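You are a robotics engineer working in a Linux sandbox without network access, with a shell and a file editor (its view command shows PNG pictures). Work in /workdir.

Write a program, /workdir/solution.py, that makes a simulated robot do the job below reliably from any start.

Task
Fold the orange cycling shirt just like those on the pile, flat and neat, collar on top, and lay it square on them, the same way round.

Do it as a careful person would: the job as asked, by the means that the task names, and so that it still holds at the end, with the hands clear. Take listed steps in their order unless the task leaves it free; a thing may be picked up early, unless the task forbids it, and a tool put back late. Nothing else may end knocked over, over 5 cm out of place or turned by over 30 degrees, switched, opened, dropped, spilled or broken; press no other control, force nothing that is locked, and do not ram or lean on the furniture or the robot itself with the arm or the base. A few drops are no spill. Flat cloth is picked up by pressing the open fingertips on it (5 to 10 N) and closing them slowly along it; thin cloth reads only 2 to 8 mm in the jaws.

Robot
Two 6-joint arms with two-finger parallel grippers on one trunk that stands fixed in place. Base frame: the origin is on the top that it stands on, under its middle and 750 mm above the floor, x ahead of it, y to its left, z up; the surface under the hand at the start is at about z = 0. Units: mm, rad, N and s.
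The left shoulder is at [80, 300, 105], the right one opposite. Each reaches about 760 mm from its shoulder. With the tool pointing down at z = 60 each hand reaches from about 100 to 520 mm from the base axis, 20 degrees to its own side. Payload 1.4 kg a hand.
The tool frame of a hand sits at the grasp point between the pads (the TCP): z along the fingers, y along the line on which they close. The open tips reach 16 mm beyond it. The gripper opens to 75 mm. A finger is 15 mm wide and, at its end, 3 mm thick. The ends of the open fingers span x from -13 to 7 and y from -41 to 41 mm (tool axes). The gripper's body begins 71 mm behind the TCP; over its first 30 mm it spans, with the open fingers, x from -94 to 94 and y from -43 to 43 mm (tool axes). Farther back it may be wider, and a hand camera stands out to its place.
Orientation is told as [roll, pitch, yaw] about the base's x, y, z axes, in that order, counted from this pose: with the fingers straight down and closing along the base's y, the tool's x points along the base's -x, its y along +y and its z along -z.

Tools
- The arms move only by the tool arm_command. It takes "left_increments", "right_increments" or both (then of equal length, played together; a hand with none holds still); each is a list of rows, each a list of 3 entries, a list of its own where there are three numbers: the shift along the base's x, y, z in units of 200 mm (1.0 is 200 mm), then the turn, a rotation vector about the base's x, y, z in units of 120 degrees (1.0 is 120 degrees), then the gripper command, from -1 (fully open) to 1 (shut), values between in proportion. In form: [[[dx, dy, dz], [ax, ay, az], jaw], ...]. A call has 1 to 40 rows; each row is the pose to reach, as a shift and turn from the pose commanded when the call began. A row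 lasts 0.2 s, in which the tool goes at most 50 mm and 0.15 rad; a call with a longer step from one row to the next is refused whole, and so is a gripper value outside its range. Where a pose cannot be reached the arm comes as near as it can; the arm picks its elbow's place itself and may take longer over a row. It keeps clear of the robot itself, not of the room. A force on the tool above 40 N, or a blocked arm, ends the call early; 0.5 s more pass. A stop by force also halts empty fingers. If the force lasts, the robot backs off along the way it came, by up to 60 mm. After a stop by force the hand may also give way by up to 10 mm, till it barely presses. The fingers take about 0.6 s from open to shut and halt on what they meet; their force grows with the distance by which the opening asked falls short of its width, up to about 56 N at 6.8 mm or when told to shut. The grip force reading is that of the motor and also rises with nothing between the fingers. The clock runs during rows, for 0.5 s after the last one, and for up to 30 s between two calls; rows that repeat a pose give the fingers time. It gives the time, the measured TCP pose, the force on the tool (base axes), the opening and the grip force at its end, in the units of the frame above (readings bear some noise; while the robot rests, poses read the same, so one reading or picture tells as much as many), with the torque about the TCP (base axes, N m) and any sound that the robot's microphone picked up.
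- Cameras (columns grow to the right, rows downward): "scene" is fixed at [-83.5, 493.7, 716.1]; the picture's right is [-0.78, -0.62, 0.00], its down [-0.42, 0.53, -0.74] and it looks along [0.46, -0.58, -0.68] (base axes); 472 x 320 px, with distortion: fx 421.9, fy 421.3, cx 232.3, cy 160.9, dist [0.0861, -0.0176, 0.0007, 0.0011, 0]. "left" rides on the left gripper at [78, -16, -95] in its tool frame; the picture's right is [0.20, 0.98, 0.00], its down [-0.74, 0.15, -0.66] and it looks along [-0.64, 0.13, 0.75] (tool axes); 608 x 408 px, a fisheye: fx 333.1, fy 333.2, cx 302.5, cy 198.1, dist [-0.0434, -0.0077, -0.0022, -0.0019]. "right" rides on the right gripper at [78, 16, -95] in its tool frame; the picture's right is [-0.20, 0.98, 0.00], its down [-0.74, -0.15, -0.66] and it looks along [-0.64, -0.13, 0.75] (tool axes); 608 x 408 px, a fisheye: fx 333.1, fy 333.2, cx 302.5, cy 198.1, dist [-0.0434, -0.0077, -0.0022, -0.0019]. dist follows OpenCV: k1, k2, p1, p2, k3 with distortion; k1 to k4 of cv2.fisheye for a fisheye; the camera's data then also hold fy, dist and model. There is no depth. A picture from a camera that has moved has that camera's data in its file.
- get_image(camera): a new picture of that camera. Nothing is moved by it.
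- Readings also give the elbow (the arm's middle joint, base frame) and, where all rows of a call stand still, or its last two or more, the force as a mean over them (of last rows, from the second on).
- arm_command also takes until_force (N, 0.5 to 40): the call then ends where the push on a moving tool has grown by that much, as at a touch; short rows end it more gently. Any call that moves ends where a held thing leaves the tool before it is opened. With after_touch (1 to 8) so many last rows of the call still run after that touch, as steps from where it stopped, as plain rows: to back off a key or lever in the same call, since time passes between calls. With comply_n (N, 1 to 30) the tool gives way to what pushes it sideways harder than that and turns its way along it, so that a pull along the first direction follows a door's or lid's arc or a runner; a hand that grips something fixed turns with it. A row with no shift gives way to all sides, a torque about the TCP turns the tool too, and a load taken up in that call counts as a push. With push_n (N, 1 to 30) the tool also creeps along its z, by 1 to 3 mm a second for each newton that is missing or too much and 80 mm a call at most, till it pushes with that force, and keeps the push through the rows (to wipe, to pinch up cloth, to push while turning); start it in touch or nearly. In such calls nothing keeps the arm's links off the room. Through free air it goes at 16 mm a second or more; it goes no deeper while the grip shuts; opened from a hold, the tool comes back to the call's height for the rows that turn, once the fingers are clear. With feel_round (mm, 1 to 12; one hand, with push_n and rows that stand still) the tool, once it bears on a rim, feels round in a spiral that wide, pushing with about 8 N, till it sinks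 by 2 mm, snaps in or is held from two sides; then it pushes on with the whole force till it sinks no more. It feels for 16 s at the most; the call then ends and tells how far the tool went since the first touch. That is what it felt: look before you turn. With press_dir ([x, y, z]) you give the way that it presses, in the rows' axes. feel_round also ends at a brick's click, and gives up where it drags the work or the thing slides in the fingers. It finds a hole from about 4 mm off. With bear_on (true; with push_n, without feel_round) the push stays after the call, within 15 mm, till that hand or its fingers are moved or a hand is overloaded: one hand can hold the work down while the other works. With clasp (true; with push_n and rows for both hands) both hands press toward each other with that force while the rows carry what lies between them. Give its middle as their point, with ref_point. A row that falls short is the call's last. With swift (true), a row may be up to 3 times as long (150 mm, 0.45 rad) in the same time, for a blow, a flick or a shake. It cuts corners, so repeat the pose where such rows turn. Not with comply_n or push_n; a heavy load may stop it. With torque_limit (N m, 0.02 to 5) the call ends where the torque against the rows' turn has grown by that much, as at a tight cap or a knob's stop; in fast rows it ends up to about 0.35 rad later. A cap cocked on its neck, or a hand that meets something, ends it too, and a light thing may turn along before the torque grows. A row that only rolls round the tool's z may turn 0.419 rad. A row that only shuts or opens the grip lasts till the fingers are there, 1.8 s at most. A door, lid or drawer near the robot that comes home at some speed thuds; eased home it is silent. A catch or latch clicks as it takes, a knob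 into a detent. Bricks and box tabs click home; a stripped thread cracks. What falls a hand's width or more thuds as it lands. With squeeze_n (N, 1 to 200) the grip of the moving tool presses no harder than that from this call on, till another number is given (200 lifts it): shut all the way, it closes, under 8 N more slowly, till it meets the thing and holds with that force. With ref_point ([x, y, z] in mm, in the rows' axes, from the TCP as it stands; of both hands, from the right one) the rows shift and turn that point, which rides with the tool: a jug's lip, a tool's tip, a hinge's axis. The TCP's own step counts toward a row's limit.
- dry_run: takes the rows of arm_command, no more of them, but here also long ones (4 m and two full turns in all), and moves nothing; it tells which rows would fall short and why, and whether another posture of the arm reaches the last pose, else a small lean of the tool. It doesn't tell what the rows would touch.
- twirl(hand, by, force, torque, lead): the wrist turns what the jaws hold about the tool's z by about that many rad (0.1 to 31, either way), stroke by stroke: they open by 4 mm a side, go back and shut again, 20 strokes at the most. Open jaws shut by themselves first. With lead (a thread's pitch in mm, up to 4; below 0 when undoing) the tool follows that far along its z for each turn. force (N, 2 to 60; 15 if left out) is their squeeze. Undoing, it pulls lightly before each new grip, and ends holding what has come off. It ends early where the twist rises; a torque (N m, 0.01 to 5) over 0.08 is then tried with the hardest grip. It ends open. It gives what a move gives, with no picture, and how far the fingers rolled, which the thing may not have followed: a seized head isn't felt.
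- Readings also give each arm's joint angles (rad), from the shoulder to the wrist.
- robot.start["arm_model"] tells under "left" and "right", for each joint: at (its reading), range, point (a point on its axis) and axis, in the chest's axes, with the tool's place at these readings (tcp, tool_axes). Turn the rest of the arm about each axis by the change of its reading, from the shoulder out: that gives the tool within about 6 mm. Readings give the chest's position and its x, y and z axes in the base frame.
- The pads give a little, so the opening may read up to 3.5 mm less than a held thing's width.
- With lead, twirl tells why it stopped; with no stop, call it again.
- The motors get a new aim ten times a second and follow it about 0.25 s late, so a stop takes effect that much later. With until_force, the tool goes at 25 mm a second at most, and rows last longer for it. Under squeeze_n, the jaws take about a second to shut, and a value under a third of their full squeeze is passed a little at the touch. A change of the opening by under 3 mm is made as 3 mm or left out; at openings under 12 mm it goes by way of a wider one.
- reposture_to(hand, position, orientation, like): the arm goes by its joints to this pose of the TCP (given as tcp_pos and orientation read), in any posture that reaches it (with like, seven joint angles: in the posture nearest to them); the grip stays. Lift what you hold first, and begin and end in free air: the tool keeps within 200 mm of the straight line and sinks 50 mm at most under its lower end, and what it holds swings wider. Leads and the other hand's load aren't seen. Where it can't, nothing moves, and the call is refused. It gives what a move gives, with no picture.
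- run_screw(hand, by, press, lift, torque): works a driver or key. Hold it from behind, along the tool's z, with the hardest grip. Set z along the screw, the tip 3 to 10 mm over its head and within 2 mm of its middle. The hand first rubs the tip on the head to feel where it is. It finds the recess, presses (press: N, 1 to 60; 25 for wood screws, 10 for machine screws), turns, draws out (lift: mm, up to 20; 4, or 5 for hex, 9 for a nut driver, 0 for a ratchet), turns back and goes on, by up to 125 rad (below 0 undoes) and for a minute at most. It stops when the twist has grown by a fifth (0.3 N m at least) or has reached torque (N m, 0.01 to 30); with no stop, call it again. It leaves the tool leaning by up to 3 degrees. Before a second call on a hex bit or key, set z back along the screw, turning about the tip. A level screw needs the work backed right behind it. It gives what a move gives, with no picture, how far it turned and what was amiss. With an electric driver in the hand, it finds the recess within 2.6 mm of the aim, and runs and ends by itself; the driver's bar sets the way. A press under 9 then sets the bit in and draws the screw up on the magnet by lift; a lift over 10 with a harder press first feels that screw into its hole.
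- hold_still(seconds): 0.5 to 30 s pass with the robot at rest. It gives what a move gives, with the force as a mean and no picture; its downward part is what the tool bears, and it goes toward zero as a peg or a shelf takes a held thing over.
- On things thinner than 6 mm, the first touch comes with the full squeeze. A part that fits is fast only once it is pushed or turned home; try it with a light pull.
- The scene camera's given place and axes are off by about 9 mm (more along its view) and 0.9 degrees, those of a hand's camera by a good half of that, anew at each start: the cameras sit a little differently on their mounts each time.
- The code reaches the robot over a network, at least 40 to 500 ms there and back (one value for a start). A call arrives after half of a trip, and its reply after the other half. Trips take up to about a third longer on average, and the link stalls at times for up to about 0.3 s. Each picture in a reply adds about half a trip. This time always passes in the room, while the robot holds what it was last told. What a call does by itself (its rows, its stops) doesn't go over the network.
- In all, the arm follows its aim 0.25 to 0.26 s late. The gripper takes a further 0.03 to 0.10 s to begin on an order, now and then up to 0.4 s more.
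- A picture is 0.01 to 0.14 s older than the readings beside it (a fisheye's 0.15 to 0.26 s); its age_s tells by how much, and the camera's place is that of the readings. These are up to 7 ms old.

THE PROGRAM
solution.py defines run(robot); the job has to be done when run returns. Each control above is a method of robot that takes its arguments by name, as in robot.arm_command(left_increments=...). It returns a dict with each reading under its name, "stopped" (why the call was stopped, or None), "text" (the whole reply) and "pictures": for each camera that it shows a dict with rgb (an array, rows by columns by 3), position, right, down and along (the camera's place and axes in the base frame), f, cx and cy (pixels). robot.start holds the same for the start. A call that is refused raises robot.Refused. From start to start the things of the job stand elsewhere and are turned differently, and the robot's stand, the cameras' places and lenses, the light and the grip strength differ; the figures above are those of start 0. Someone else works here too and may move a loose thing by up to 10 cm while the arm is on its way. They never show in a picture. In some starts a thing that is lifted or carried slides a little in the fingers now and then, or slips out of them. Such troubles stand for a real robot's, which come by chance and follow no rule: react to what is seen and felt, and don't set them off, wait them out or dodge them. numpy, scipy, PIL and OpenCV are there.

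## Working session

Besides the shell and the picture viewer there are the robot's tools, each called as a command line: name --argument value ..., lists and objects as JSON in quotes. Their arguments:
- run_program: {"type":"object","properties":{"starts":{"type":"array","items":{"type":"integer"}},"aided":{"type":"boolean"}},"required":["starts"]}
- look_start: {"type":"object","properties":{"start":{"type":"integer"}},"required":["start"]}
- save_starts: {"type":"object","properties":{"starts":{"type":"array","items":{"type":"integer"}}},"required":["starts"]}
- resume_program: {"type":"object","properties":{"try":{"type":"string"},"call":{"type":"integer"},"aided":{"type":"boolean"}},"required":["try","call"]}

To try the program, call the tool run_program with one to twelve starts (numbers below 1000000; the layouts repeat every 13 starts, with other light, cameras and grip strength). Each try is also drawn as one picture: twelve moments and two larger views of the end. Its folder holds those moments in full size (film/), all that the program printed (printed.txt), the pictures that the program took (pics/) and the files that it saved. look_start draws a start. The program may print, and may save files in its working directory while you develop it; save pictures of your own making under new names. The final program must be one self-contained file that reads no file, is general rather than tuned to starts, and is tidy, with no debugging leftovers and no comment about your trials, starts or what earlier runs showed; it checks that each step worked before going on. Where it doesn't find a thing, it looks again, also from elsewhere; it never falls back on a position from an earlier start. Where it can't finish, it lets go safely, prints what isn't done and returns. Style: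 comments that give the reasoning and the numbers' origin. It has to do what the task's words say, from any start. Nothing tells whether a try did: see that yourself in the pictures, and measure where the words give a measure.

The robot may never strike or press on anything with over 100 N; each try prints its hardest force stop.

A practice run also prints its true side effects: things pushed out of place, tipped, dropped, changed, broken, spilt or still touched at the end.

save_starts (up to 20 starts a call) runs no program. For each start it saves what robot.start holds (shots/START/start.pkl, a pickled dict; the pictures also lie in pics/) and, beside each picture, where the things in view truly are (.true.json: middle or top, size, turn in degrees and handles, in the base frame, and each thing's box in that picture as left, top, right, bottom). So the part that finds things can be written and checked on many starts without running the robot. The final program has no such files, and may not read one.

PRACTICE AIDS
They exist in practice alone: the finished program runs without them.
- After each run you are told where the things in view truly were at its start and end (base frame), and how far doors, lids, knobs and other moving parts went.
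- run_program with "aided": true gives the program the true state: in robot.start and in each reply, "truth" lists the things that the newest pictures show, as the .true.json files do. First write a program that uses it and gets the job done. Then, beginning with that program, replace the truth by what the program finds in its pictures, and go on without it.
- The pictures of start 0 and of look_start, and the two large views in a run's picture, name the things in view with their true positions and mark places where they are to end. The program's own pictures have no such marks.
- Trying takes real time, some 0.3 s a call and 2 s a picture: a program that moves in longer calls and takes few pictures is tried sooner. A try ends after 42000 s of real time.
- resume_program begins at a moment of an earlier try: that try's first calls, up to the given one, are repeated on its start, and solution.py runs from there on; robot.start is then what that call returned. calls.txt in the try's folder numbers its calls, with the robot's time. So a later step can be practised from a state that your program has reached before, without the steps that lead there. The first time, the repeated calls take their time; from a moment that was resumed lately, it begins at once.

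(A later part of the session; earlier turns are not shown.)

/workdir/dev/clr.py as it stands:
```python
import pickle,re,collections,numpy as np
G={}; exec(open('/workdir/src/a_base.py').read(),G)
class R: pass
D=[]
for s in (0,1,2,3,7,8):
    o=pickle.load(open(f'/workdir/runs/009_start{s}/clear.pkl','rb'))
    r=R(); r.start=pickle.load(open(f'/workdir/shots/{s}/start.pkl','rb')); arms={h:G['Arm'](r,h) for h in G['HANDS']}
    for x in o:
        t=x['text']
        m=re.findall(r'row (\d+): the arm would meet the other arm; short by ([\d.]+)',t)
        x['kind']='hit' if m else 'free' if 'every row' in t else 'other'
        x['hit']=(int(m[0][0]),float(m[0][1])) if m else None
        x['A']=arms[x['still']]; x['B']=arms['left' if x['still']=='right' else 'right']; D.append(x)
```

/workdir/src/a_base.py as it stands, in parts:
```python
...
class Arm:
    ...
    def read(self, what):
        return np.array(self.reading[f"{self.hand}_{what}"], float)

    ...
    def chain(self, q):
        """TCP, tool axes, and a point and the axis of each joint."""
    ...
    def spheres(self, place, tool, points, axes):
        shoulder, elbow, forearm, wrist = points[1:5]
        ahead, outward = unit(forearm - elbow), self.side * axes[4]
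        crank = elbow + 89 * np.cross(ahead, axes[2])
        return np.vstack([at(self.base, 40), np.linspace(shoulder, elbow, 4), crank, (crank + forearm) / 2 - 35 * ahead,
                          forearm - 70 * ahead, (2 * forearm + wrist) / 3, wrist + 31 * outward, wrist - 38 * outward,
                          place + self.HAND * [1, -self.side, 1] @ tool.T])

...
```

```bash
cd /workdir; grep -rl "dry_run" runs/*/solution.py dev/*.py | head; for f in $(grep -l -i "would\|dry" runs/*/printed.txt runs/*/log.txt 2>/dev/null | head -5); do echo $f; grep -i -m4 "would\|dry" $f | cut -c1-400; done; cat dev/clrfit.py | head -50
```

```text
runs/005_start0/solution.py
runs/005_start11/solution.py
runs/005_start2/solution.py
runs/005_start4/solution.py
runs/005_start6/solution.py
runs/005_start9/solution.py
runs/006_start0/solution.py
runs/006_start1/solution.py
runs/006_start10/solution.py
runs/006_start11/solution.py
runs/005_start0/printed.txt
{'stopped': None, 'text': "right hand would fall short: row 1 (row 1: the arm would meet the robot's body; short by 21.0 mm and 0.052 rad; no clear posture reaches the last pose from here; it does with the tool turned by [-0.227, -0.122, 0.0] rad about the base axes)", 'right hand would fall short': "row 1 (row 1: the arm would meet the robot's body; short by 21.0 mm and 0.052 rad; no clear postur
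neck left [90, 0, 30] 0 (0, 0) left hand would fall short: row 1 (row 1: the arm would meet the robot's body; short by 21.0 mm and 0.07 rad; no clear posture reaches the last pose from here)
neck left [90, 0, 30] 0 (-0.3, 0) left hand would fall short: row 1 (row 1: the arm would meet the robot's body; short by 11.0 mm and 0.035 rad; no clear posture reaches the last pose from here)
neck left [90, 0, 30] 90 (0, 0) left hand would fall short: row 1 (row 1: the arm would meet the robot's body; short by 28.0 mm and 0.0 rad; no clear posture reaches the last pose from here; it does with the tool turned by [-0.192, 0.192, 0.0] rad about the base
runs/010_start10/log.txt
 t=123.7 l n=4 tip [ 199. -260.   35.] err [17.  8. -4.] lean 24 hd -48 F [2.  6.3 0.2] gap 29.8 q [ 1.4  1.   0.7  1.   1.6 -1.1]   SHORT  row 4 (row 4: the arm would meet the other arm; short by 14.0 mm and 0.017 rad)
 t=123.7 r n=4 tip [ 279. -377.   29.] err [ -1.  -0. -11.] lean 0 hd 132 F [2.2 0.5 0.5] gap 30.2 q [-0.2 -0.   2.2  1.   1.6 -0.9]   SHORT  row 4 (row 4: the arm would meet the other arm; short by 14.0 mm and 0.017 rad)
 t=124.8 l n=3 tip [ 200. -260.   36.] err [ 13.   7. -86.] lean 24 hd -48 F [ 1.9  5.3 -0.7] gap 29.8 q [ 1.4  1.   0.7  1.   1.6 -1.1]   SHORT  row 1 (row 1: the arm would meet the other arm; short by 19.0 mm and 0.035 rad)
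 t=124.8 r n=3 tip [ 280. -377.   37.] err [  1.  -0. -93.] lean 0 hd 132 F [-0.6 -1.  -1.3] gap 30.2 q [-0.2 -0.   2.1  1.   1.6 -0.9]   SHORT  row 1 (row 1: the arm would meet the other arm; short by 19.0 mm and 0.035 rad)
runs/010_start11/log.txt
 t=123.8 l n=22 tip [ 204. -218.   80.] err [36. 32. 53.] lean 12 hd 135 F [1.1 0.6 0.1] gap 4.5 q [1.2 0.9 0.7 1.3 1.5 2. ]   SHORT  row 20 (row 20: the arm would meet the other arm; short by 19.0 mm and 0.017 rad)
 t=123.8 r n=22 tip [ 330. -343.   54.] err [24. 19. 28.] lean 1 hd 139 F [3.  0.6 0. ] gap 3.2 q [-0.   0.1  1.9  1.1  1.6 -0.9]   SHORT  row 20 (row 20: the arm would meet the other arm; short by 19.0 mm and 0.017 rad)
 t=124.9 l n=5 tip [ 207. -211.   75.] err [40. 38. 49.] lean 11 hd 137 F [ 1.7 -2.2 -0.7] gap 4.5 q [1.2 0.9 0.8 1.3 1.5 2. ]   SHORT  row 2 (row 2: the arm would meet the other arm; short by 16.0 mm and 0.017 rad)
 t=124.9 r n=5 tip [ 337. -336.   72.] err [31. 27. 46.] lean 0 hd 139 F [-1.5 -0.3 -0.3] gap 3.2 q [-0.   0.1  1.8  1.2  1.6 -0.9]   SHORT  row 2 (row 2: the arm would meet the other arm; short by 16.0 mm and 0.017 rad)
runs/010_start12/log.txt
 t=126.9 l n=22 tip [ 295. -174.  130.] err [106.  89. 105.] lean 22 hd -47 F [ 1.9 -1.8  1.6] gap 5.9 q [ 1.2  0.8  0.8  1.2  1.6 -1.2]   SHORT  row 15 (row 15: the arm would meet the other arm; short by 16.0 mm and 0.017 rad)
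 t=126.9 r n=22 tip [ 380. -285.  112.] err [83. 80. 85.] lean 2 hd 134 F [4.3 1.6 1.8] gap 6.3 q [ 0.1  0.3  1.4  1.4  1.5 -0.7]   SHORT  row 15 (row 15: the arm would meet the other arm; short by 16.0 mm and 0.017 rad)
 t=129.3 l n=8 tip [ 293. -176.  129.] err [105.  87. 105.] lean 23 hd -48 F [-0.6  0.2 -0.7] gap 5.9 q [ 1.2  0.8  0.8  1.2  1.6 -1.2]   SHORT  row 1 (row 1: the arm would meet the other arm; short by 14.0 mm and 0.017 rad)
 t=129.3 r n=8 tip [ 380. -288.  112.] err [83. 78. 85.] lean 1 hd 134 F [-1.1  1.7 -0.3] gap 6.3 q [ 0.1  0.3  1.4  1.4  1.6 -0.7]   SHORT  row 1 (row 1: the arm would meet the other arm; short by 14.0 mm and 0.017 rad)
runs/010_start4/log.txt
 t=170.3 l n=22 tip [ 192. -195.   76.] err [34. 26. 50.] lean 15 hd -46 F [-1.1  6.2 -1.3] gap 1.6 q [ 1.4  0.9  0.7  1.3  1.6 -1. ]   SHORT  row 20 (row 20: the arm would meet the other arm; short by 13.0 mm and 0.0 rad)
 t=170.3 r n=22 tip [ 358. -367.   51.] err [22. 19. 25.] lean 1 hd 136 F [ 3.4  0.1 -0.2] gap 2.3 q [-0.1  0.3  1.8  1.1  1.6 -0.9]   SHORT  row 20 (row 20: the arm would meet the other arm; short by 13.0 mm and 0.0 rad)
 t=171.6 l n=5 tip [ 197. -188.   74.] err [40. 33. 49.] lean 13 hd -47 F [ 0.5 -4.2  1.9] gap 1.6 q [ 1.4  0.9  0.7  1.3  1.6 -1. ]   SHORT  row 2 (row 2: the arm would meet the other arm; short by 12.0 mm and 0.017 rad)
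 t=171.6 r n=5 tip [ 368. -361.   71.] err [31. 26. 45.] lean 0 hd 135 F [-2.4 -0.7 -0.9] gap 2.3 q [-0.1  0.3  1.7  1.2  1.6 -0.9]   SHORT  row 2 (row 2: the arm would meet the other arm; short by 12.0 mm and 0.017 rad)
exec(open('/workdir/dev/clr.py').read())
from scipy.optimize import least_squares
def links(arm,q):
    """frames of links 2..5: rotation and origin (joint point), axes as in the tool-down pose"""
    Rr,t,out=np.eye(3),np.zeros(3),[]
    for point,K,d in zip(arm.points,arm.cross,q-arm.q0):
        step=np.eye(3)+np.sin(d)*K+(1-np.cos(d))*K@K
        t,Rr=t+Rr@(point-step@point),Rr@step
    p,T,P,A=arm.chain(q); A=A*np.array([1,1,1,1,-arm.axes[0,2],-arm.axes[0,2]])[:,None]
    # frames built from joint axes: (origin, 3 axes)
    fore=G['unit'](P[3]-P[2]); f3=(P[3],np.c_[fore,A[3],np.cross(fore,A[3])])
    f4=(P[4],np.c_[A[4],A[3],np.cross(A[4],A[3])])
    f5=(P[5],np.c_[A[4],np.cross(A[5],A[4]),A[5]])
    f6=(p,T*[1,1 if arm.hand=='right' else -1,1])
    return [f3,f4,f5,f6]
S=[]
for x in D:
    if x['kind']=='other': continue
    if x['hit']:
        i,short=x['hit']; i-=1
        if i<2: continue
        f=np.clip(short/7,0,1.6); q=x['q'][i]+(x['q'][i-1]-x['q'][i])*f; S.append((1,links(x['A'],x['qs']),links(x['B'],q),x['op']))
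        if i>4: S.append((0,links(x['A'],x['qs']),links(x['B'],x['q'][i-3]),x['op']))
    else:
        for i in (-1,-5): S.append((0,links(x['A'],x['qs']),links(x['B'],x['q'][i]),x['op']))
hit=np.array([s[0] for s in S],bool)
O=np.array([[[f[0] for f in s[k]] for s in S] for k in (1,2)]); X=np.array([[[f[1] for f in s[k]] for s in S] for k in (1,2)])
def gaps(L,p):
    c=O[:,:,L]+np.einsum('knlij,lj->knli',X[:,:,L],p[:,:3])
    return np.linalg.norm(c[0][:,:,None]-c[1][:,None],axis=-1)-p[:,3][:,None]-p[:,3]
def fit(init,w=.05):
    L=[i[0] for i in init]; p0=np.array([i[1:] for i in init],float)
    def res(v):
        g=gaps(L,v.reshape(-1,4)).reshape(len(S),-1).min(1)
        return np.r_[np.where(hit,g,np.minimum(g,0)),w*(v-p0.ravel())]
    f=least_squares(res,p0.ravel(),loss='soft_l1',f_scale=4,max_nfev=40); p=f.x.reshape(-1,4)
    g=gaps(L,p).reshape(len(S),-1); m=g.min(1); a=g.argmin(1)[hit]; n=len(L)
    for k in range(n): print(L[k],p[k].round(),((a//n==k)|(a%n==k)).sum())
    print('hit pct',np.percentile(m[hit],[1,5,25,50,75,95,99,100]).round(),'free',np.percentile(m[~hit],[0,1,5]).round())
    return L,p
if __name__=='__main__':
  fit([(0,0,0,0,40),(0,-60,0,0,35),(0,-130,0,0,35),(1,0,0,0,40),(1,25,0,0,35),(1,0,0,35,35),(2,0,0,30,35),(2,0,0,0,35),(3,-44,0,-95,40),(3,-44,35,-85,25),(3,-44,-35,-85,25),(3,78,16,-95,25),(3,30,8,-105,15),(3,0,0,-5,15),(3,-15,20,-45,20),(3,-15,-20,-45,20)])
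```

```bash
cd /workdir; cat dev/clr.py; cat > /tmp/g23.py <<'EOF'
import pickle, numpy as np, sys
G={}; exec(open('/workdir/src/a_base.py').read(),G)
class R: pass
import glob,re
for s in sys.argv[1:]:
    r=R(); r.start=pickle.load(open(f'/workdir/shots/{s}/start.pkl','rb'))
    L,Rr=[G['Arm'](r,h) for h in G['HANDS']]
    M=pickle.load(open(f'/workdir/runs/019_start{s}/moves.pkl','rb'))
    out=[]
    for a,b in zip(M,M[1:]):
        if a['hand']=='left' and b['hand']=='right' and a['text']==b['text']:
            g=G['gaps'](L.spheres(*L.chain(a['q'])),Rr.spheres(*Rr.chain(b['q'])))
            out.append((round(g.min()),np.unravel_index(g.argmin(),g.shape),'SHORT' if 'would meet' in a['text'] else ''))
    print(s,[(o[0],int(o[1][0]),int(o[1][1]),o[2]) for o in out if o[0]<30])
m=r.start['arm_model']['left']; print(np.round(m['range'],2))
EOF
python3 /tmp/g23.py 13 14 15 16 17 18 19 20 22 23 24 25; grep -h CAL runs/019_*/log.txt
```

```text
import pickle,re,collections,numpy as np
G={}; exec(open('/workdir/src/a_base.py').read(),G)
class R: pass
D=[]
for s in (0,1,2,3,7,8):
    o=pickle.load(open(f'/workdir/runs/009_start{s}/clear.pkl','rb'))
    r=R(); r.start=pickle.load(open(f'/workdir/shots/{s}/start.pkl','rb')); arms={h:G['Arm'](r,h) for h in G['HANDS']}
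    for x in o:
        t=x['text']
        m=re.findall(r'row (\d+): the arm would meet the other arm; short by ([\d.]+)',t)
        x['kind']='hit' if m else 'free' if 'every row' in t else 'other'
        x['hit']=(int(m[0][0]),float(m[0][1])) if m else None
        x['A']=arms[x['still']]; x['B']=arms['left' if x['still']=='right' else 'right']; D.append(x)
13 []
14 []
15 []
16 []
17 []
18 [(21, 9, 14, ''), (25, 9, 14, '')]
19 [(29, 9, 14, '')]
20 [(28, 14, 9, ''), (27, 14, 9, '')]
22 [(28, 9, 9, ''), (27, 9, 9, ''), (28, 9, 9, '')]
23 [(16, 9, 14, ''), (15, 9, 14, ''), (18, 9, 14, ''), (19, 9, 14, ''), (9, 9, 14, ''), (15, 9, 14, ''), (21, 11, 14, ''), (28, 9, 14, ''), (14, 9, 14, 'SHORT'), (19, 9, 14, 'SHORT'), (22, 9, 14, 'SHORT'), (28, 9, 14, '')]
24 [(19, 9, 4, ''), (25, 9, 7, '')]
25 [(27, 9, 8, ''), (29, 9, 8, ''), (26, 9, 8, ''), (27, 9, 8, ''), (20, 13, 14, ''), (16, 9, 4, ''), (28, 11, 14, '')]
[[-2.58  3.02]
 [-1.54  2.06]
 [ 0.    0.  ]
 [ 0.03  3.05]
 [-1.54  1.54]
 [ 0.03  3.11]
 [-2.06  2.06]]
CAL [88.  8.] -5.2 [433. 166.] 0.27 [array([-0. , -0.7, -0.2, -0.7,  0.1,  0.6]), array([ 0.2, -0.5, -0.3, -0.9, -0.6,  0.6])]
CAL [90. 37.] -1.9 [435. 167.] 0.3 [array([ 2.1, -0.2,  0.8, -1.2,  1.4, -2.1]), array([-1. ,  0.4,  0.5,  3.5,  0.1, -2.2])]
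CAL [72. -1.] -0.9 [437. 167.] 0.32 [array([-0.1, -0.1,  0. ,  0.5, -0.7,  0.1]), array([ 0.4,  0.5,  0.3, -0.1,  1.3, -0.8])]
CAL [96.  8.] 2.4 [435. 167.] 0.36 [array([ 0.1, -0.7,  1. , -0.3,  1.3, -4.7]), array([ 0.8,  0.2, -0.5,  0.1, -0.1,  3.4])]
CAL [ 296. -393.] 49.9 [433. 165.] 0.49 [array([ 0.5,  0.4,  0.2, -1.6, -1.1, -0.7]), array([-0.8, -0.1,  0.4,  1.5, -0.6,  1.3])]
CAL [ 270. -407.] 44.6 [434. 166.] 0.37 [array([ 0.8,  1.3, -0.6, -3.1, -1.6, -0.4]), array([-0.2, -0.1, -0. ,  0.2,  1.7, -0.7])]
CAL [ 296. -372.] 29.2 [435. 166.] 0.5 [array([ 0.6,  0.5, -1.2, -1.4, -1.7,  1.2]), array([-0.5,  0.2,  0.3, -0.6,  1.4, -4.2])]
CAL [77. -6.] 0.8 [434. 166.] 0.29 [array([-0.5,  0.1,  0.4,  1.6,  1.6, -2.4]), array([ 1.2, -0.1,  0.1, -1.7, -0.2,  2.1])]
CAL [84. 61.] -2.0 [433. 166.] 0.28 [array([-1.1, -0.5,  0.5,  3.7, -0. , -0.5]), array([ 1.9, -0.4, -0. , -1.7, -0. , -3.3])]
CAL [ 281. -409.] 36.6 [435. 166.] 0.49 [array([ 2.6,  0.5, -1.3, -3.1,  1.5,  0.9]), array([-1.5,  0.2,  1.1,  1.8,  0.3,  0.2])]
CAL [ 282. -371.] 40.4 [433. 165.] 0.49 [array([-1.2,  0.1,  1.4,  2.5, -0.2, -0.8]), array([ 1.5, -0.7,  0.5, -0.6, -0.8, -3.5])]
CAL [ 297. -400.] 51.7 [434. 166.] 0.41 [array([-1.3,  0.5,  0.8,  1.3, -2.4,  1.8]), array([-0.3,  0.1,  0.5, -0.6, -1.1,  2.5])]
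```

```bash
cd /workdir; sed -n 304,337p runs/019_start16/log.txt | cut -c1-200; python3 - <<'EOF'
import pickle,numpy as np
M=pickle.load(open('/workdir/runs/019_start16/moves.pkl','rb'))
for m in M[-3:]: print(m['hand'],np.round(m['q'],3),m['n'],m['text'][:900],'\n')
EOF
tail -3 runs/019_start16/calls.txt | cut -c1-1500
```

```text
STEPS 457.7 68.46
== push_pile
GOAL [  1. 390.  -2.] [388.97 413.19] -42.39
PLAN l 14.5
  PLANDETAIL [252. -73.   7.] reach 420 lean 8 hd 1 [ 1.16  0.96  0.85  1.46  1.63 -0.39]
  PLANDETAIL [251. -43.   7.] reach 393 lean 13 hd 1 [ 1.15  0.91  0.98  1.46  1.66 -0.4 ]
  PLANDETAIL [241.   7.   7.] reach 345 lean 22 hd -3 [ 1.16  0.82  1.2   1.46  1.74 -0.44]
  PLANDETAIL [237.  57.   7.] reach 301 lean 22 hd -9 [ 1.14  0.61  1.57  1.29  1.78 -0.55]
  PLANDETAIL [238. 108.   7.] reach 262 lean 22 hd -14 [ 1.1   0.42  1.86  1.15  1.82 -0.69]
  PLANDETAIL [243. 159.   7.] reach 232 lean 22 hd -20 [ 1.02  0.24  2.1   1.04  1.87 -0.86]
  PLANDETAIL [254. 208.   7.] reach 214 lean 22 hd -26 [ 0.9   0.07  2.3   0.94  1.91 -1.09]
  PLANDETAIL [269. 257.   7.] reach 214 lean 22 hd -31 [ 0.71 -0.1   2.46  0.84  1.95 -1.39]
  PLANDETAIL [289. 304.   7.] reach 229 lean 22 hd -37 [ 0.46 -0.22  2.56  0.73  1.94 -1.77]
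  PLANDETAIL [313. 348.   7.] reach 258 lean 25 hd -35 [ 0.24 -0.2   2.58  0.59  1.98 -1.98]
 t=281.6 r n=5 tip [ 345. -351.  222.] err [-6. 10.  3.] lean 27 hd 79 F [2.3 0.1 1.7] gap 0.0 q [-0.2 -0.2  1.5  1.3  1.6  0. ] sw  
 t=283.8 l n=7 tip [258. -84. 146.] err [  5. -10.   9.] lean 12 hd 1 F [-2.4  3.4 -2.7] gap 74.1 q [ 1.2  0.7  0.8  1.5  1.6 -0.4] sw  
 t=284.9 l n=2 tip [258. -82.  93.] err [ 5. -8. 11.] lean 5 hd 0 F [-3.2  5.  -1.8] gap 74.1 q [ 1.2  0.8  0.8  1.5  1.6 -0.4]   
 t=286.9 l n=6 tip [256. -53.  11.] err [  5. -10.   4.] lean 13 hd 0 F [ 1.2 -3.5  0.1] gap 74.1 q [ 1.2  1.   0.9  1.5  1.7 -0.4]   
 t=288.8 l n=6 tip [241.  46.   8.] err [  4. -11.   5.] lean 22 hd -10 F [ 0.6 -4.8 -0.7] gap 74.1 q [ 1.1  0.6  1.5  1.3  1.8 -0.6]   
 t=290.7 l n=6 tip [249. 146.   7.] err [  5. -12.   5.] lean 21 hd -21 F [ 0.6 -4.6  0.5] gap 74.1 q [ 1.   0.3  2.1  1.   1.9 -0.9]   
 t=292.8 l n=6 tip [274. 246.   8.] err [  5. -11.   6.] lean 21 hd -32 F [ 0.7 -1.2  0.5] gap 74.1 q [ 0.7 -0.1  2.4  0.8  1.9 -1.4]   
 t=294.7 l n=6 tip [319. 336.   8.] err [  5. -11.   7.] lean 25 hd -37 F [-0.3 -1.   1.2] gap 74.1 q [ 0.3 -0.2  2.6  0.6  2.  -2. ]   
 t=296.5 l n=5 tip [302. 323. 120.] err [ 5. -6.  4.] lean 25 hd -37 F [-1.3  2.7 -1.7] gap 74.1 q [ 0.4 -0.3  2.2  1.2  2.  -1.9]   
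 t=300.1 l n=14 tip [394. 466. 410.] err [ 5. -7.  4.] lean 45 hd -117 F [-0.1  0.6  0. ] gap 0.0 q [-0.6  0.1  0.8  1.5  1.5  1.9] sw  
PACKET left [391. 415.] -39.4 237.0 183.0
STEPS 130.11 27.03
== push_pile
GOAL [  2. 120.   2.] [289.49 470.86] -23.78
PLAN l 21.2
  PLANDETAIL [519. 328.   7.] reach 460 lean 3 hd 49 [ 0.01  1.    0.75  1.41  1.61 -0.7 ]
  PLANDETAIL [495. 346.   7.] reach 438 lean 9 hd 50 [-0.    0.99  0.8   1.46  1.68 -0.7 ]
  PLANDETAIL [453. 392.   7.] reach 403 lean 15 hd 57 [-0.1   0.92  0.97  1.46  1.73 -0.65]
  PLANDETAIL [405. 433.   7.] reach 370 lean 21 hd 66 [-0.2   0.86  1.12  1.46  1.78 -0.59]
 t=302.1 l n=10 tip [428. 439. 359.] err [-87. 107. 225.] lean 39 hd -159 F [-0.1 -0.8 -0.9] gap 74.1 q [-0.5  0.2  0.7  1.5  1.5  1.5] sw  SHORT  row 2 (row 2: joint 4 at its end (1 is at the shoulde
left [ 0.379 -0.311  2.168  1.211  1.977 -1.772] 5 time: 296.5
left_tcp_pos: [299.0, 318.3, 136.2]
left_orientation: [-0.008, 0.412, -2.138]
left_wrist_force: [-1.3, 2.7, -1.7]
left_wrist_torque: [-0.04, -0.01, -0.03]
left_finger_gap: 74.1
left_grip_force: 0.1
left_joint angles: [0.379, -0.311, 0.0, 2.168, 1.211, 1.977, -1.772]
left_elbow: [4.0, 322.0, 355.9]
right_tcp_pos: [332.7, -356.9, 233.6]
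right_orientation: [-0.051, -0.466, -0.124]
right_wrist_force: [0.6, -0.1, 0.9]
right_wrist_torque: [0.01, 0.06, 0.02]
right_finger_gap: 0.0
right_grip_force: 29.2
right_joint angles: [-0.183, -0.157, 0.0, 1.553, 1.278, 1.593, -0.052]
right_elbow: [39.0, -296.3, 365.9]
left joints allow a turn about the tool's z of: [0.175, -4.189]
chest position: [0.0, 0.1, 104.9]
chest axes: [[1.0, 0.0, 0.0], [0.0, 1.0, 0.0], [0.0, 0.0, 1.0]] 

left [-0.614  0.084  0.744  1.527  1.452  2.03 ] 14 time: 300.1
left_tcp_pos: [389.2, 460.8, 425.9]
left_orientation: [-0.705, 0.4, 2.449]
left_wrist_force: [-0.1, 0.6, 0.0]
left_wrist_torque: [0.02, 0.01, -0.01]
left_finger_gap: 0.0
left_grip_force: 44.3
left_joint angles: [-0.614, 0.084, 0.0, 0.744, 1.527, 1.452, 2.03]
left_elbow: [94.1, 324.0, 367.9]
right_tcp_pos: [332.6, -356.9, 233.6]
right_orientation: [-0.051, -0.466, -0.124]
right_wrist_force: [0.3, 1.1, 0.6]
right_wrist_torque: [0.01, -0.01, -0.02]
right_finger_gap: 0.0
right_grip_force: 30.8
right_joint angles: [-0.183, -0.159, 0.0, 1.553, 1.278, 1.593, -0.052]
right_elbow: [39.0, -296.3, 365.9]
left joints allow a turn about the tool's z of: [0.0, 0.0]
chest position: [0.0, 0.1, 104.9]
chest axes: [[1.0, 0.0, 0.0], [0.0, 1.0, 0.0], [0.0, 0.0, 1.0]] 

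left [-0.503  0.218  0.707  1.538  1.47   1.548] 10 time: 302.1
left_tcp_pos: [425.3, 431.7, 374.6]
left_orientation: [-0.682, 0.065, 1.991]
left_wrist_force: [-0.1, -0.8, -0.9]
left_wrist_torque: [-0.01, -0.03, 0.02]
left_finger_gap: 74.1
left_grip_force: 0.0
left_joint angles: [-0.503, 0.218, 0.0, 0.707, 1.538, 1.47, 1.548]
left_elbow: [128.0, 337.2, 362.9]
left hand out of reach, approached as far as the arm can: row 2 (row 2: joint 4 at its end (1 is at the shoulder); short by 12.0 mm and 0.122 rad)
right_tcp_pos: [332.8, -356.7, 233.4]
right_orientation: [-0.051, -0.466, -0.124]
right_wrist_force: [0.2, 1.2, 1.3]
right_wrist_torque: [-0.05, -0.01, -0.05]
right_finger_gap: 0.0
right_grip_force: 30.3
right_joint angles: [-0.183, -0.159, 0.0, 1.553, 1.278, 1.593, -0.052]
right_elbow: [39.0, -296.3, 365.9]
left joints allow a turn about the tool's z of: [0.0, -0.349]
chest position: [0.0, 0.1, 104.9]
chest axes: [[1.0, 0.0, 0.0], [0.0, 1 

164 300.1 s arm_command
165 300.2 s get_image
166 302.1 s arm_command
```

```bash
cd /workdir; for s in 13 20; do echo == $s; awk '/== push_pile/{f=1} /== lay/{f=0} /== pat/{f=0} f' runs/019_start$s/log.txt | grep -v PLANDETAIL | cut -c1-190; done
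```

```text
== 13
== push_pile
GOAL [  3. 360.   2.] [313.54  98.84] 15.44
PLAN l 15.7
 t=143.1 l n=6 tip [391. 571. 137.] err [1. 1. 1.] lean 11 hd 156 F [-2.5 -3.6 -1.3] gap 73.6 q [-0.7  0.6  0.9  1.5  1.6  0.4] sw  
 t=144.1 l n=2 tip [391. 572.  88.] err [1. 1. 6.] lean 3 hd 156 F [0.6 1.6 1.3] gap 73.6 q [-0.7  0.8  0.8  1.5  1.6  0.4]   
 t=145.9 l n=6 tip [383. 556.  10.] err [ 6. 12.  2.] lean 8 hd 155 F [4.7 5.6 4.9] gap 73.6 q [-0.7  0.9  0.9  1.4  1.5  0.4]   
 t=148.2 l n=8 tip [335. 468.  10.] err [19. 31.  5.] lean 15 hd 168 F [4.5 9.  8.5] gap 73.4 q [-0.7  0.5  1.6  1.2  1.4  0.6]   
 t=149.3 l n=8 tip [330. 455.  10.] err [ 49. 137.   7.] lean 14 hd 169 F [-1.3 -0.8  0.2] gap 73.6 q [-0.7  0.5  1.7  1.1  1.4  0.6]  stopped in row 3 (left hand): the force on the tool pas
 t=150.9 l n=5 tip [323. 477. 119.] err [-0. -2. -5.] lean 13 hd 169 F [-0.4 -2.  -1.5] gap 73.6 q [-0.8  0.4  1.4  1.5  1.4  0.6]   
 t=152.6 l n=5 tip [374. 224. 444.] err [ 1.  2. -1.] lean 54 hd -153 F [-0.5  0.5 -2.1] gap 0.0 q [-0.1 -0.2  1.   1.4  1.2  1.9] sw  
 t=153.9 l n=2 tip [374. 196. 431.] err [ 1.  0. -2.] lean 52 hd -161 F [-0.7  1.4 -4.4] gap 0.0 q [ 0.2 -0.2  1.   1.4  1.7  1.9] sw  
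PILE [328. 362.] 351.6 218.0 176.0 42.0
LAYSTRAIN [294.47]
STEPS 294.47 20.0
== push_pile
GOAL [  3. 300.   0.] [284.2   65.56] -8.37
PLAN l 0.0
 t=156.7 l n=5 tip [349. 491. 137.] err [3. 2. 1.] lean 10 hd 174 F [0.3 0.  0.3] gap 73.8 q [-0.7  0.4  1.3  1.5  1.4  0.7] sw  
 t=157.7 l n=2 tip [347. 489.  86.] err [ 1. -0.  4.] lean 12 hd 174 F [-1.   0.6  1.1] gap 73.8 q [-0.7  0.5  1.3  1.5  1.4  0.7]   
 t=159.5 l n=6 tip [343. 467.   9.] err [1. 7. 1.] lean 21 hd 172 F [2.1 4.5 3.4] gap 74.0 q [-0.7  0.7  1.5  1.3  1.3  0.7]   
 t=161.3 l n=6 tip [327. 360.   5.] err [0. 0. 0.] lean 22 hd 172 F [2.5 1.4 1.1] gap 73.8 q [-0.5  0.4  1.9  1.1  1.3  0.9]   
 t=163.1 l n=6 tip [315. 264.   4.] err [ 2.  2. -3.] lean 21 hd 172 F [ 2.4  2.6 -0.9] gap 73.8 q [-0.2  0.2  2.1  0.9  1.2  1.2]   
 t=164.9 l n=6 tip [299. 165.   7.] err [ 1.  2. -2.] lean 21 hd 171 F [0.2 1.6 0.4] gap 73.8 q [0.1 0.1 2.3 0.8 1.2 1.5]   
 t=166.6 l n=5 tip [302. 187. 119.] err [ 0. -1. -6.] lean 22 hd 172 F [-0.8 -0.7 -1.2] gap 73.8 q [ 0.  -0.   1.9  1.3  1.2  1.5]   
 t=168.0 l n=4 tip [351.  82. 418.] err [-6. -2.  3.] lean 49 hd -179 F [-0.9  0.3 -1.4] gap 0.0 q [ 0.4 -0.   0.9  1.4  1.3  1.9] sw  
PILE [286.  73.] 354.2 218.0 176.0 42.0
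LAYSTRAIN [0.]
 t=169.9 l n=5 tip [322. 440. 220.] err [ 1. -2.  1.] lean 25 hd 119 F [2.9 1.1 2.2] gap 0.0 q [-0.5 -0.1  1.5  1.3  1.6  0. ] sw  
 t=171.7 r n=6 tip [ 427. -232.  404.] err [ 2. -2. -2.] lean 47 hd -26 F [1.  0.3 2.2] gap 0.0 q [0.  0.  0.9 1.4 1.5 1.9] sw  
PACKET right [ 407. -167.] 172.9 221.0 179.0
== push_pile
GOAL [ 2. 40.  1.] [244.5   79.37] -3.07
PLAN l 17.8
 t=246.3 l n=6 tip [440.  71. 132.] err [ 7.  3. -5.] lean 11 hd 88 F [-0.7  1.2  0.4] gap 74.0 q [0.5 0.7 0.7 1.5 1.6 0.5] sw  
 t=247.3 l n=2 tip [441.  71.  82.] err [8. 2. 0.] lean 4 hd 87 F [-3.6  2.1 -0.7] gap 74.0 q [0.5 0.9 0.7 1.5 1.6 0.5]   
 t=249.2 l n=6 tip [419.  71.   8.] err [15. -0.  1.] lean 8 hd 87 F [ 5.2 -1.6  2.8] gap 74.0 q [0.5 1.  0.8 1.5 1.5 0.4]   
 t=250.2 l n=2 tip [389.  78.   8.] err [24. -1.  1.] lean 12 hd 88 F [ 8.3 -3.8  4. ] gap 73.8 q [0.5 0.9 1.  1.5 1.5 0.5]   
 t=251.8 l n=5 tip [397.  80. 116.] err [ 8.  1. -5.] lean 9 hd 89 F [ 4.4 -1.7  1.4] gap 74.0 q [0.5 0.6 1.  1.5 1.4 0.4]   
 t=253.7 l n=6 tip [319. 104. 442.] err [ 5.  4. -3.] lean 54 hd -177 F [-1.5 -2.1 -3. ] gap 0.0 q [ 0.3 -0.1  0.9  1.4  1.2  1.9] sw  
PACKET left [277.  73.] 356.5 222.0 185.0
STEPS 419.12 39.4
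== push_pile
GOAL [  1. 390.  -1.] [351.78 456.79] -22.8
PLAN l 11.4
 t=257.5 l n=10 tip [273. -50. 137.] err [ 7.  1. -0.] lean 9 hd -2 F [-0.8  1.1  0.2] gap 74.3 q [ 1.1  0.6  1.   1.5  1.6 -0.5] sw  
 t=258.5 l n=2 tip [273. -50.  84.] err [6. 1. 1.] lean 3 hd -2 F [-2.4  6.2 -1.7] gap 74.3 q [ 1.1  0.7  1.   1.5  1.6 -0.5]   
 t=260.3 l n=6 tip [277. -41.  12.] err [  9. -19.   5.] lean 11 hd -1 F [ 2.3 -7.1  5.8] gap 74.1 q [ 1.1  0.9  1.   1.4  1.7 -0.5]   
 t=262.1 l n=6 tip [282.  18.  12.] err [ 17. -56.   9.] lean 11 hd -4 F [  0.4 -11.9  12.2] gap 74.1 q [ 1.1  0.6  1.5  1.1  1.8 -0.6]   
 t=263.9 l n=6 tip [298.  90.  11.] err [ 28. -81.  10.] lean 12 hd -9 F [ -2.4 -13.6  17.2] gap 74.1 q [ 0.9  0.3  2.   0.8  1.8 -0.8]   
 t=265.2 l n=6 tip [306. 106.  13.] err [  21. -161.   12.] lean 12 hd -9 F [ 0.3 -0.8  0.8] gap 74.3 q [ 0.9  0.2  2.   0.8  1.7 -0.9]  stopped in row 3 (left hand): the force on the tool p
 t=266.8 l n=5 tip [295.  92. 120.] err [-2.  8. -8.] lean 12 hd -10 F [-0.4  1.1 -0.7] gap 74.3 q [ 0.9  0.2  1.6  1.3  1.8 -0.8]   
 t=270.1 l n=13 tip [356. 439. 442.] err [ 0. 10. -3.] lean 55 hd -116 F [ 0.1 -1.  -2.6] gap 0.0 q [-0.8 -0.2  1.   1.4  1.2  1.8] sw  
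 t=273.5 l n=13 tip [383. 317. 442.] err [ 1.  8. -4.] lean 54 hd -40 F [ 0.7 -0.1  1. ] gap 0.0 q [ 0.2 -0.2  1.   1.4  1.9 -1.9] sw  
PACKET left [307. 208.] 346.5 226.0 185.0
STEPS 264.81 44.06
== push_pile
GOAL [  1. 240.   0.] [347.47 448.57] -10.47
PLAN l 0.0
 t=276.1 l n=5 tip [285.  96. 134.] err [ 4.  9. -3.] lean 17 hd -12 F [0.  0.1 1.4] gap 73.6 q [ 1.   0.3  1.5  1.4  1.9 -0.8] sw  
 t=277.1 l n=2 tip [281.  95.  83.] err [1. 8. 1.] lean 21 hd -12 F [-0.8  2.3  0.3] gap 73.6 q [ 1.   0.4  1.5  1.5  1.8 -0.8]   
 t=278.9 l n=6 tip [286. 113.   8.] err [ 0. -4.  1.] lean 22 hd -11 F [ 0.8 -7.5  5.2] gap 73.6 q [ 1.   0.5  1.7  1.2  1.8 -0.8]   
 t=281.3 l n=8 tip [308. 240.   6.] err [ 1.  5. -0.] lean 24 hd -11 F [-0.7 -1.1  2.3] gap 73.6 q [ 0.6  0.2  2.1  1.   1.9 -1.1]   
 t=283.5 l n=8 tip [332. 357.   5.] err [ 3.  5. -3.] lean 23 hd -11 F [ 2.6 -3.6 -0.5] gap 73.6 q [ 0.2  0.1  2.3  0.8  2.  -1.6]   
 t=285.2 l n=5 tip [323. 337. 115.] err [-1.  9. -7.] lean 24 hd -11 F [-0.2 -0.2 -2. ] gap 73.6 q [ 0.3 -0.   2.   1.3  2.  -1.5]   
 t=288.6 l n=14 tip [357. 523. 413.] err [-1.  7. -2.] lean 50 hd -107 F [ 0.  -1.9 -2.8] gap 0.0 q [-0.9 -0.   0.9  1.4  1.2  1.9] sw  
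PACKET left [350. 452.] 347.1 225.0 186.0
STEPS 31.62 31.62
HOME [-1.85  6.28] 0.28
 t=291.1 l n=7 tip [321. 449. 217.] err [ 1.  6. -3.] lean 23 hd 118 F [1.2 0.5 1.8] gap 0.0 q [-0.5 -0.   1.5  1.3  1.6 -0. ] sw  
real 3427
== 20
== push_pile
GOAL [  0. 120.   0.] [387.13 449.  ] -21.54
PLAN l 0.0
 t=137.9 l n=10 tip [134. 551. 138.] err [-1.  2.  1.] lean 21 hd 68 F [-0.4  0.5  1.2] gap 73.7 q [-1.4 -0.1  1.8  1.4  1.2 -1.8] sw  
 t=138.9 l n=2 tip [134. 549.  85.] err [-2.  0.  3.] lean 21 hd 68 F [1.2 1.5 1.7] gap 73.7 q [-1.4 -0.   1.9  1.3  1.2 -1.8]   
 t=140.7 l n=6 tip [159. 537.   6.] err [-5.  0. -1.] lean 21 hd 69 F [-1.6  3.6  0.4] gap 73.7 q [-1.3  0.   2.2  1.   1.2 -1.7]   
 t=143.0 l n=8 tip [269. 492.   8.] err [-6. -1.  0.] lean 21 hd 69 F [-3.6 -1.9 -0.6] gap 73.7 q [-0.8  0.   2.2  0.8  1.2 -1.2]   
 t=144.6 l n=5 tip [250. 504. 118.] err [-2.  1. -5.] lean 21 hd 68 F [ 0.2 -0.4 -2.3] gap 73.7 q [-0.9 -0.   1.8  1.3  1.2 -1.3]   
 t=147.0 l n=9 tip [367. 513. 403.] err [ 1.  1. -2.] lean 47 hd -108 F [-1.7  0.2 -3.4] gap 0.0 q [-0.8 -0.   0.9  1.4  1.5  1.9] sw  
PILE [389. 445.] 340.2 221.0 177.0 42.0
LAYSTRAIN [492.01]
STEPS 492.01 22.72
== push_pile
GOAL [  3. 330.   1.] [330.24 121.44] -0.9
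PLAN l 20.7
 t=150.5 l n=5 tip [428. 570. 133.] err [ 1.  2. -4.] lean 13 hd 163 F [-2.6 -1.4 -1. ] gap 74.5 q [-0.7  0.7  0.7  1.5  1.6  0.6] sw  
 t=151.5 l n=2 tip [426. 569.  87.] err [-1.  2.  5.] lean 7 hd 163 F [1.3 1.5 0.7] gap 74.5 q [-0.7  0.8  0.8  1.5  1.6  0.6]   
 t=153.3 l n=6 tip [416. 545.   5.] err [-1.  5. -2.] lean 8 hd 163 F [1.6 1.1 0.2] gap 74.5 q [-0.7  1.   0.8  1.5  1.5  0.6]   
 t=155.1 l n=6 tip [374. 442.   6.] err [-1.  6. -4.] lean 21 hd 166 F [ 4.1  4.1 -1.4] gap 74.5 q [-0.6  0.7  1.4  1.3  1.3  0.7]   
 t=156.9 l n=6 tip [343. 335.   7.] err [-1.  5. -4.] lean 21 hd 172 F [ 3.3  3.8 -0.4] gap 74.5 q [-0.4  0.4  1.9  1.1  1.3  1. ]   
 t=158.7 l n=6 tip [328. 226.   8.] err [ 2.  6. -3.] lean 21 hd 179 F [ 1.   0.6 -0.1] gap 74.5 q [-0.1  0.1  2.2  0.8  1.2  1.4]   
 t=160.4 l n=5 tip [328. 248. 120.] err [ 2.  2. -6.] lean 21 hd 179 F [-1.8  0.4 -1.9] gap 74.5 q [-0.2  0.   1.8  1.3  1.2  1.3]   
 t=161.8 l n=4 tip [400. 134. 409.] err [ 9. -7. -5.] lean 48 hd -169 F [-0.7  0.3 -3.6] gap 0.0 q [0.2 0.  0.9 1.4 1.3 1.9] sw  
PILE [338. 124.] 2.8 221.0 177.0 42.0
LAYSTRAIN [9.25]
 t=163.6 l n=5 tip [326. 441. 217.] err [ 5. -1. -1.] lean 25 hd 119 F [0.7 0.7 1. ] gap 0.0 q [-0.5 -0.1  1.5  1.3  1.6  0. ] sw  
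 t=165.4 r n=6 tip [ 427. -232.  407.] err [ 1. -3.  1.] lean 47 hd -27 F [-1.9  0.1 -3.5] gap 0.0 q [0.  0.  0.9 1.4 1.5 1.9] sw  
PACKET right [ 396. -178.] 174.6 230.0 177.0
== push_pile
GOAL [  1. 330.  -1.] [375.86 449.8 ] -16.13
PLAN l 10.7
 t=222.7 l n=10 tip [338.  -7. 139.] err [ 0. -2.  2.] lean 9 hd -0 F [-1.1  0.8  0. ] gap 74.5 q [ 0.9  0.6  0.9  1.5  1.6 -0.7] sw  
 t=223.7 l n=2 tip [339.  -7.  86.] err [ 1. -3.  4.] lean 3 hd -0 F [-5.5  5.2 -1.9] gap 74.5 q [ 0.9  0.7  0.9  1.5  1.6 -0.7]   
 t=225.5 l n=6 tip [336.  17.   3.] err [-1. -7. -4.] lean 16 hd 1 F [ 2.8 -7.8  0.5] gap 74.5 q [ 0.9  0.9  1.   1.5  1.7 -0.6]   
 t=227.3 l n=6 tip [325. 131.   7.] err [-2. -4. -4.] lean 21 hd -4 F [ 1.6 -4.6  0.2] gap 74.5 q [ 0.8  0.6  1.6  1.2  1.8 -0.8]   
 t=229.1 l n=6 tip [327. 240.   5.] err [-1. -7. -6.] lean 21 hd -10 F [ 3.1 -4.8 -0.9] gap 74.5 q [ 0.6  0.3  2.1  1.   1.9 -1.1]   
 t=230.9 l n=6 tip [343. 352.   9.] err [ 0. -4. -3.] lean 20 hd -16 F [ 2.7 -1.6 -0.6] gap 74.5 q [ 0.2  0.1  2.3  0.8  1.9 -1.7]   
 t=232.6 l n=5 tip [333. 333. 123.] err [-3.  0. -5.] lean 21 hd -16 F [-0.8  0.8 -2.3] gap 74.5 q [ 0.3 -0.1  1.9  1.3  1.9 -1.6]   
 t=236.0 l n=14 tip [367. 512. 404.] err [ 2. -1. -2.] lean 47 hd -108 F [-1.7 -0.5 -1.8] gap 0.0 q [-0.7 -0.   0.9  1.4  1.5  1.9] sw  
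PACKET left [373. 457.] -19.7 239.0 187.0
STEPS 118.12 25.44
== push_pile
GOAL [  2. 100.  -1.] [282.67 484.31] -21.94
PLAN l 26.0
 t=239.3 l n=9 tip [521. 403. 140.] err [ 2. -1.  3.] lean 18 hd 72 F [-7.4 -1.9 -3. ] gap 73.7 q [-0.2  0.7  0.7  1.4  1.5 -0.5] sw  
 t=240.4 l n=2 tip [520. 404.  88.] err [ 1. -0.  6.] lean 11 hd 72 F [-0.1  0.8  0. ] gap 73.7 q [-0.2  0.8  0.7  1.4  1.5 -0.5]   
 t=242.4 l n=6 tip [492. 412.  11.] err [1. 0. 4.] lean 4 hd 72 F [1.5 0.2 0.3] gap 73.7 q [-0.2  1.   0.7  1.5  1.6 -0.5]   
 t=244.4 l n=6 tip [420. 427.   2.] err [26. -7.  1.] lean 16 hd 68 F [ 0.2  0.  -0.3] gap 73.7 q [-0.2  0.9  1.1  1.4  1.7 -0.6]  stopped in row 6 (left hand): the force on the tool passed 
 t=246.1 l n=5 tip [443. 419. 114.] err [ 0.  1. -4.] lean 11 hd 69 F [5.1 0.9 1.9] gap 73.7 q [-0.2  0.6  1.   1.5  1.8 -0.5]   
 t=248.7 l n=10 tip [328. 553. 410.] err [-0.  4. -5.] lean 48 hd -100 F [ 0.4  0.2 -1.2] gap 0.0 q [-1.   0.   0.9  1.4  1.3  1.9] sw  
PACKET left [312. 481.] -24.5 240.0 189.0
STEPS 45.08 15.2
== push_pile
GOAL [ 2. 40.  0.] [278.61 489.43] -21.01
PLAN l 11.3
 t=252.0 l n=10 tip [458. 422. 138.] err [2. 1. 1.] lean 9 hd 66 F [-1.8 -0.9 -0.6] gap 74.1 q [-0.2  0.6  0.9  1.5  1.6 -0.6] sw  
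 t=253.0 l n=2 tip [456. 423.  85.] err [0. 2. 4.] lean 3 hd 66 F [-2.7 -0.5 -0.7] gap 74.1 q [-0.2  0.7  0.9  1.5  1.6 -0.6]   
 t=254.8 l n=6 tip [430. 428.   4.] err [ 1. -4. -3.] lean 16 hd 67 F [-0.6 -0.9 -0.4] gap 74.1 q [-0.2  0.9  1.   1.5  1.7 -0.6]   
 t=255.8 l n=2 tip [396. 442.   5.] err [ 5. -4. -5.] lean 21 hd 68 F [ 5.2  0.2 -0.2] gap 74.1 q [-0.2  0.9  1.1  1.4  1.8 -0.6]   
 t=257.4 l n=5 tip [415. 438. 120.] err [ 0.  1. -5.] lean 13 hd 69 F [1.1 0.3 0. ] gap 74.1 q [-0.2  0.5  1.1  1.5  1.8 -0.6]   
 t=260.1 l n=10 tip [296. 526. 435.] err [ 0. -2. -2.] lean 52 hd -95 F [-0.7 -0.1 -2.5] gap 0.0 q [-0.9 -0.2  1.   1.4  1.5  1.9] sw  
PACKET left [290. 493.] -24.6 238.0 189.0
HOME [19.15  1.23] 0.01
 t=262.5 l n=8 tip [322. 444. 224.] err [1. 1. 5.] lean 25 hd 119 F [-0.3 -0.6 -1.4] gap 0.0 q [-0.5 -0.1  1.5  1.3  1.6  0. ] sw  
real 3113
```

```bash
cd /workdir; for s in 13 14 15 16 17 18 19 20 22 23 24 25; do echo -n "$s: "; awk '/^==/{st=$2} / n=1[5-9] /&&!/ sw /&&(st=="fold_sleeve"||st=="fold_in_half"){match($0,/tip \[[^]]*\]/); s=substr($0,RSTART+5,RLENGTH-6); n=split(s,a," "); if (a[3]+0<12) printf "%s%s:%s ", substr(st,6,1), $2, a[3]} END{print ""}' runs/019_start$s/log.txt; done; grep -h "^real" runs/019_*/log.txt | tr '\n' ' '; for s in 14 15 16 19 22 25; do echo == $s; awk '/== push_pile/{f=1} /== lay/{f=0} /== pat/{f=0} f' runs/019_start$s/log.txt | grep -v "PLANDETAIL\| sw " | grep " t=" | awk '{match($0,/tip \[[^]]*\]/); s=substr($0,RSTART+5,RLENGTH-6); split(s,a," "); match($0,/err \[[^]]*\]/); e=substr($0,RSTART+5,RLENGTH-6); split(e,b," "); match($0,/F \[[^]]*\]/); f=substr($0,RSTART+3,RLENGTH-4); split(f,c," "); if (a[3]+0<30) printf "z%d lag%d Fz%d | ", a[3], sqrt(b[1]^2+b[2]^2), c[3]; else if (a[3]+0>100) printf "\n"}'; done
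```

```text
13: sl:4. sr:5. il:9. ir:7. 
14: sl:-0. sr:2. il:-1. ir:3. 
15: sl:3. sl:9. il:2. ir:-0. 
16: sl:3. sr:3. il:6. ir:9. il:6. ir:8. 
17: sr:3. sr:1. il:-0. ir:3. 
18: sr:3. sr:2. il:0. ir:9. 
19: sr:-1. sr:-2. il:9. ir:0. 
20: sl:2. sr:2. il:0. ir:4. 
22: sl:6. sl:10. il:9. ir:9. 
23: sr:-0. sr:-4. il:3. ir:-2. 
24: sr:4. sr:4. il:1. ir:7. 
25: sr:0. sr:-3. il:-2. ir:1. il:-1. ir:0. 
real 3427 real 3306 real 3041 real 3470 real 3316 real 3473 real 3186 real 3113 real 3462 real 2973 real 3405 real 3665 == 14
z3 lag2 Fz0 | z8 lag5 Fz0 | 
z4 lag3 Fz0 | z8 lag6 Fz1 | z11 lag5 Fz1 | z12 lag3 Fz3 | 
z9 lag2 Fz0 | z10 lag7 Fz0 | 
z2 lag6 Fz0 | z8 lag5 Fz0 | z8 lag5 Fz0 | z7 lag5 Fz0 | 
== 15
z4 lag2 Fz0 | z6 lag4 Fz0 | z6 lag5 Fz0 | z7 lag5 Fz0 | 
z6 lag7 Fz2 | z5 lag4 Fz-1 | 
z5 lag4 Fz0 | z4 lag4 Fz-1 | z8 lag4 Fz0 | 
== 16
z7 lag10 Fz0 | z7 lag10 Fz0 | 
z3 lag8 Fz0 | z6 lag10 Fz0 | z9 lag11 Fz0 | z7 lag11 Fz0 | z8 lag11 Fz1 | 
z11 lag11 Fz0 | z8 lag11 Fz0 | z7 lag13 Fz0 | z8 lag12 Fz0 | z8 lag12 Fz1 | 
== 19
== 22
z8 lag8 Fz4 | z6 lag1 Fz0 | z4 lag3 Fz0 | z6 lag3 Fz0 | 
z7 lag4 Fz0 | z14 lag10 Fz2 | 
z8 lag6 Fz1 | z7 lag4 Fz1 | z6 lag4 Fz0 | 
z8 lag9 Fz3 | z8 lag11 Fz3 | 
z8 lag9 Fz4 | z8 lag10 Fz0 | 
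z9 lag9 Fz3 | z8 lag12 Fz4 | 
== 25
```

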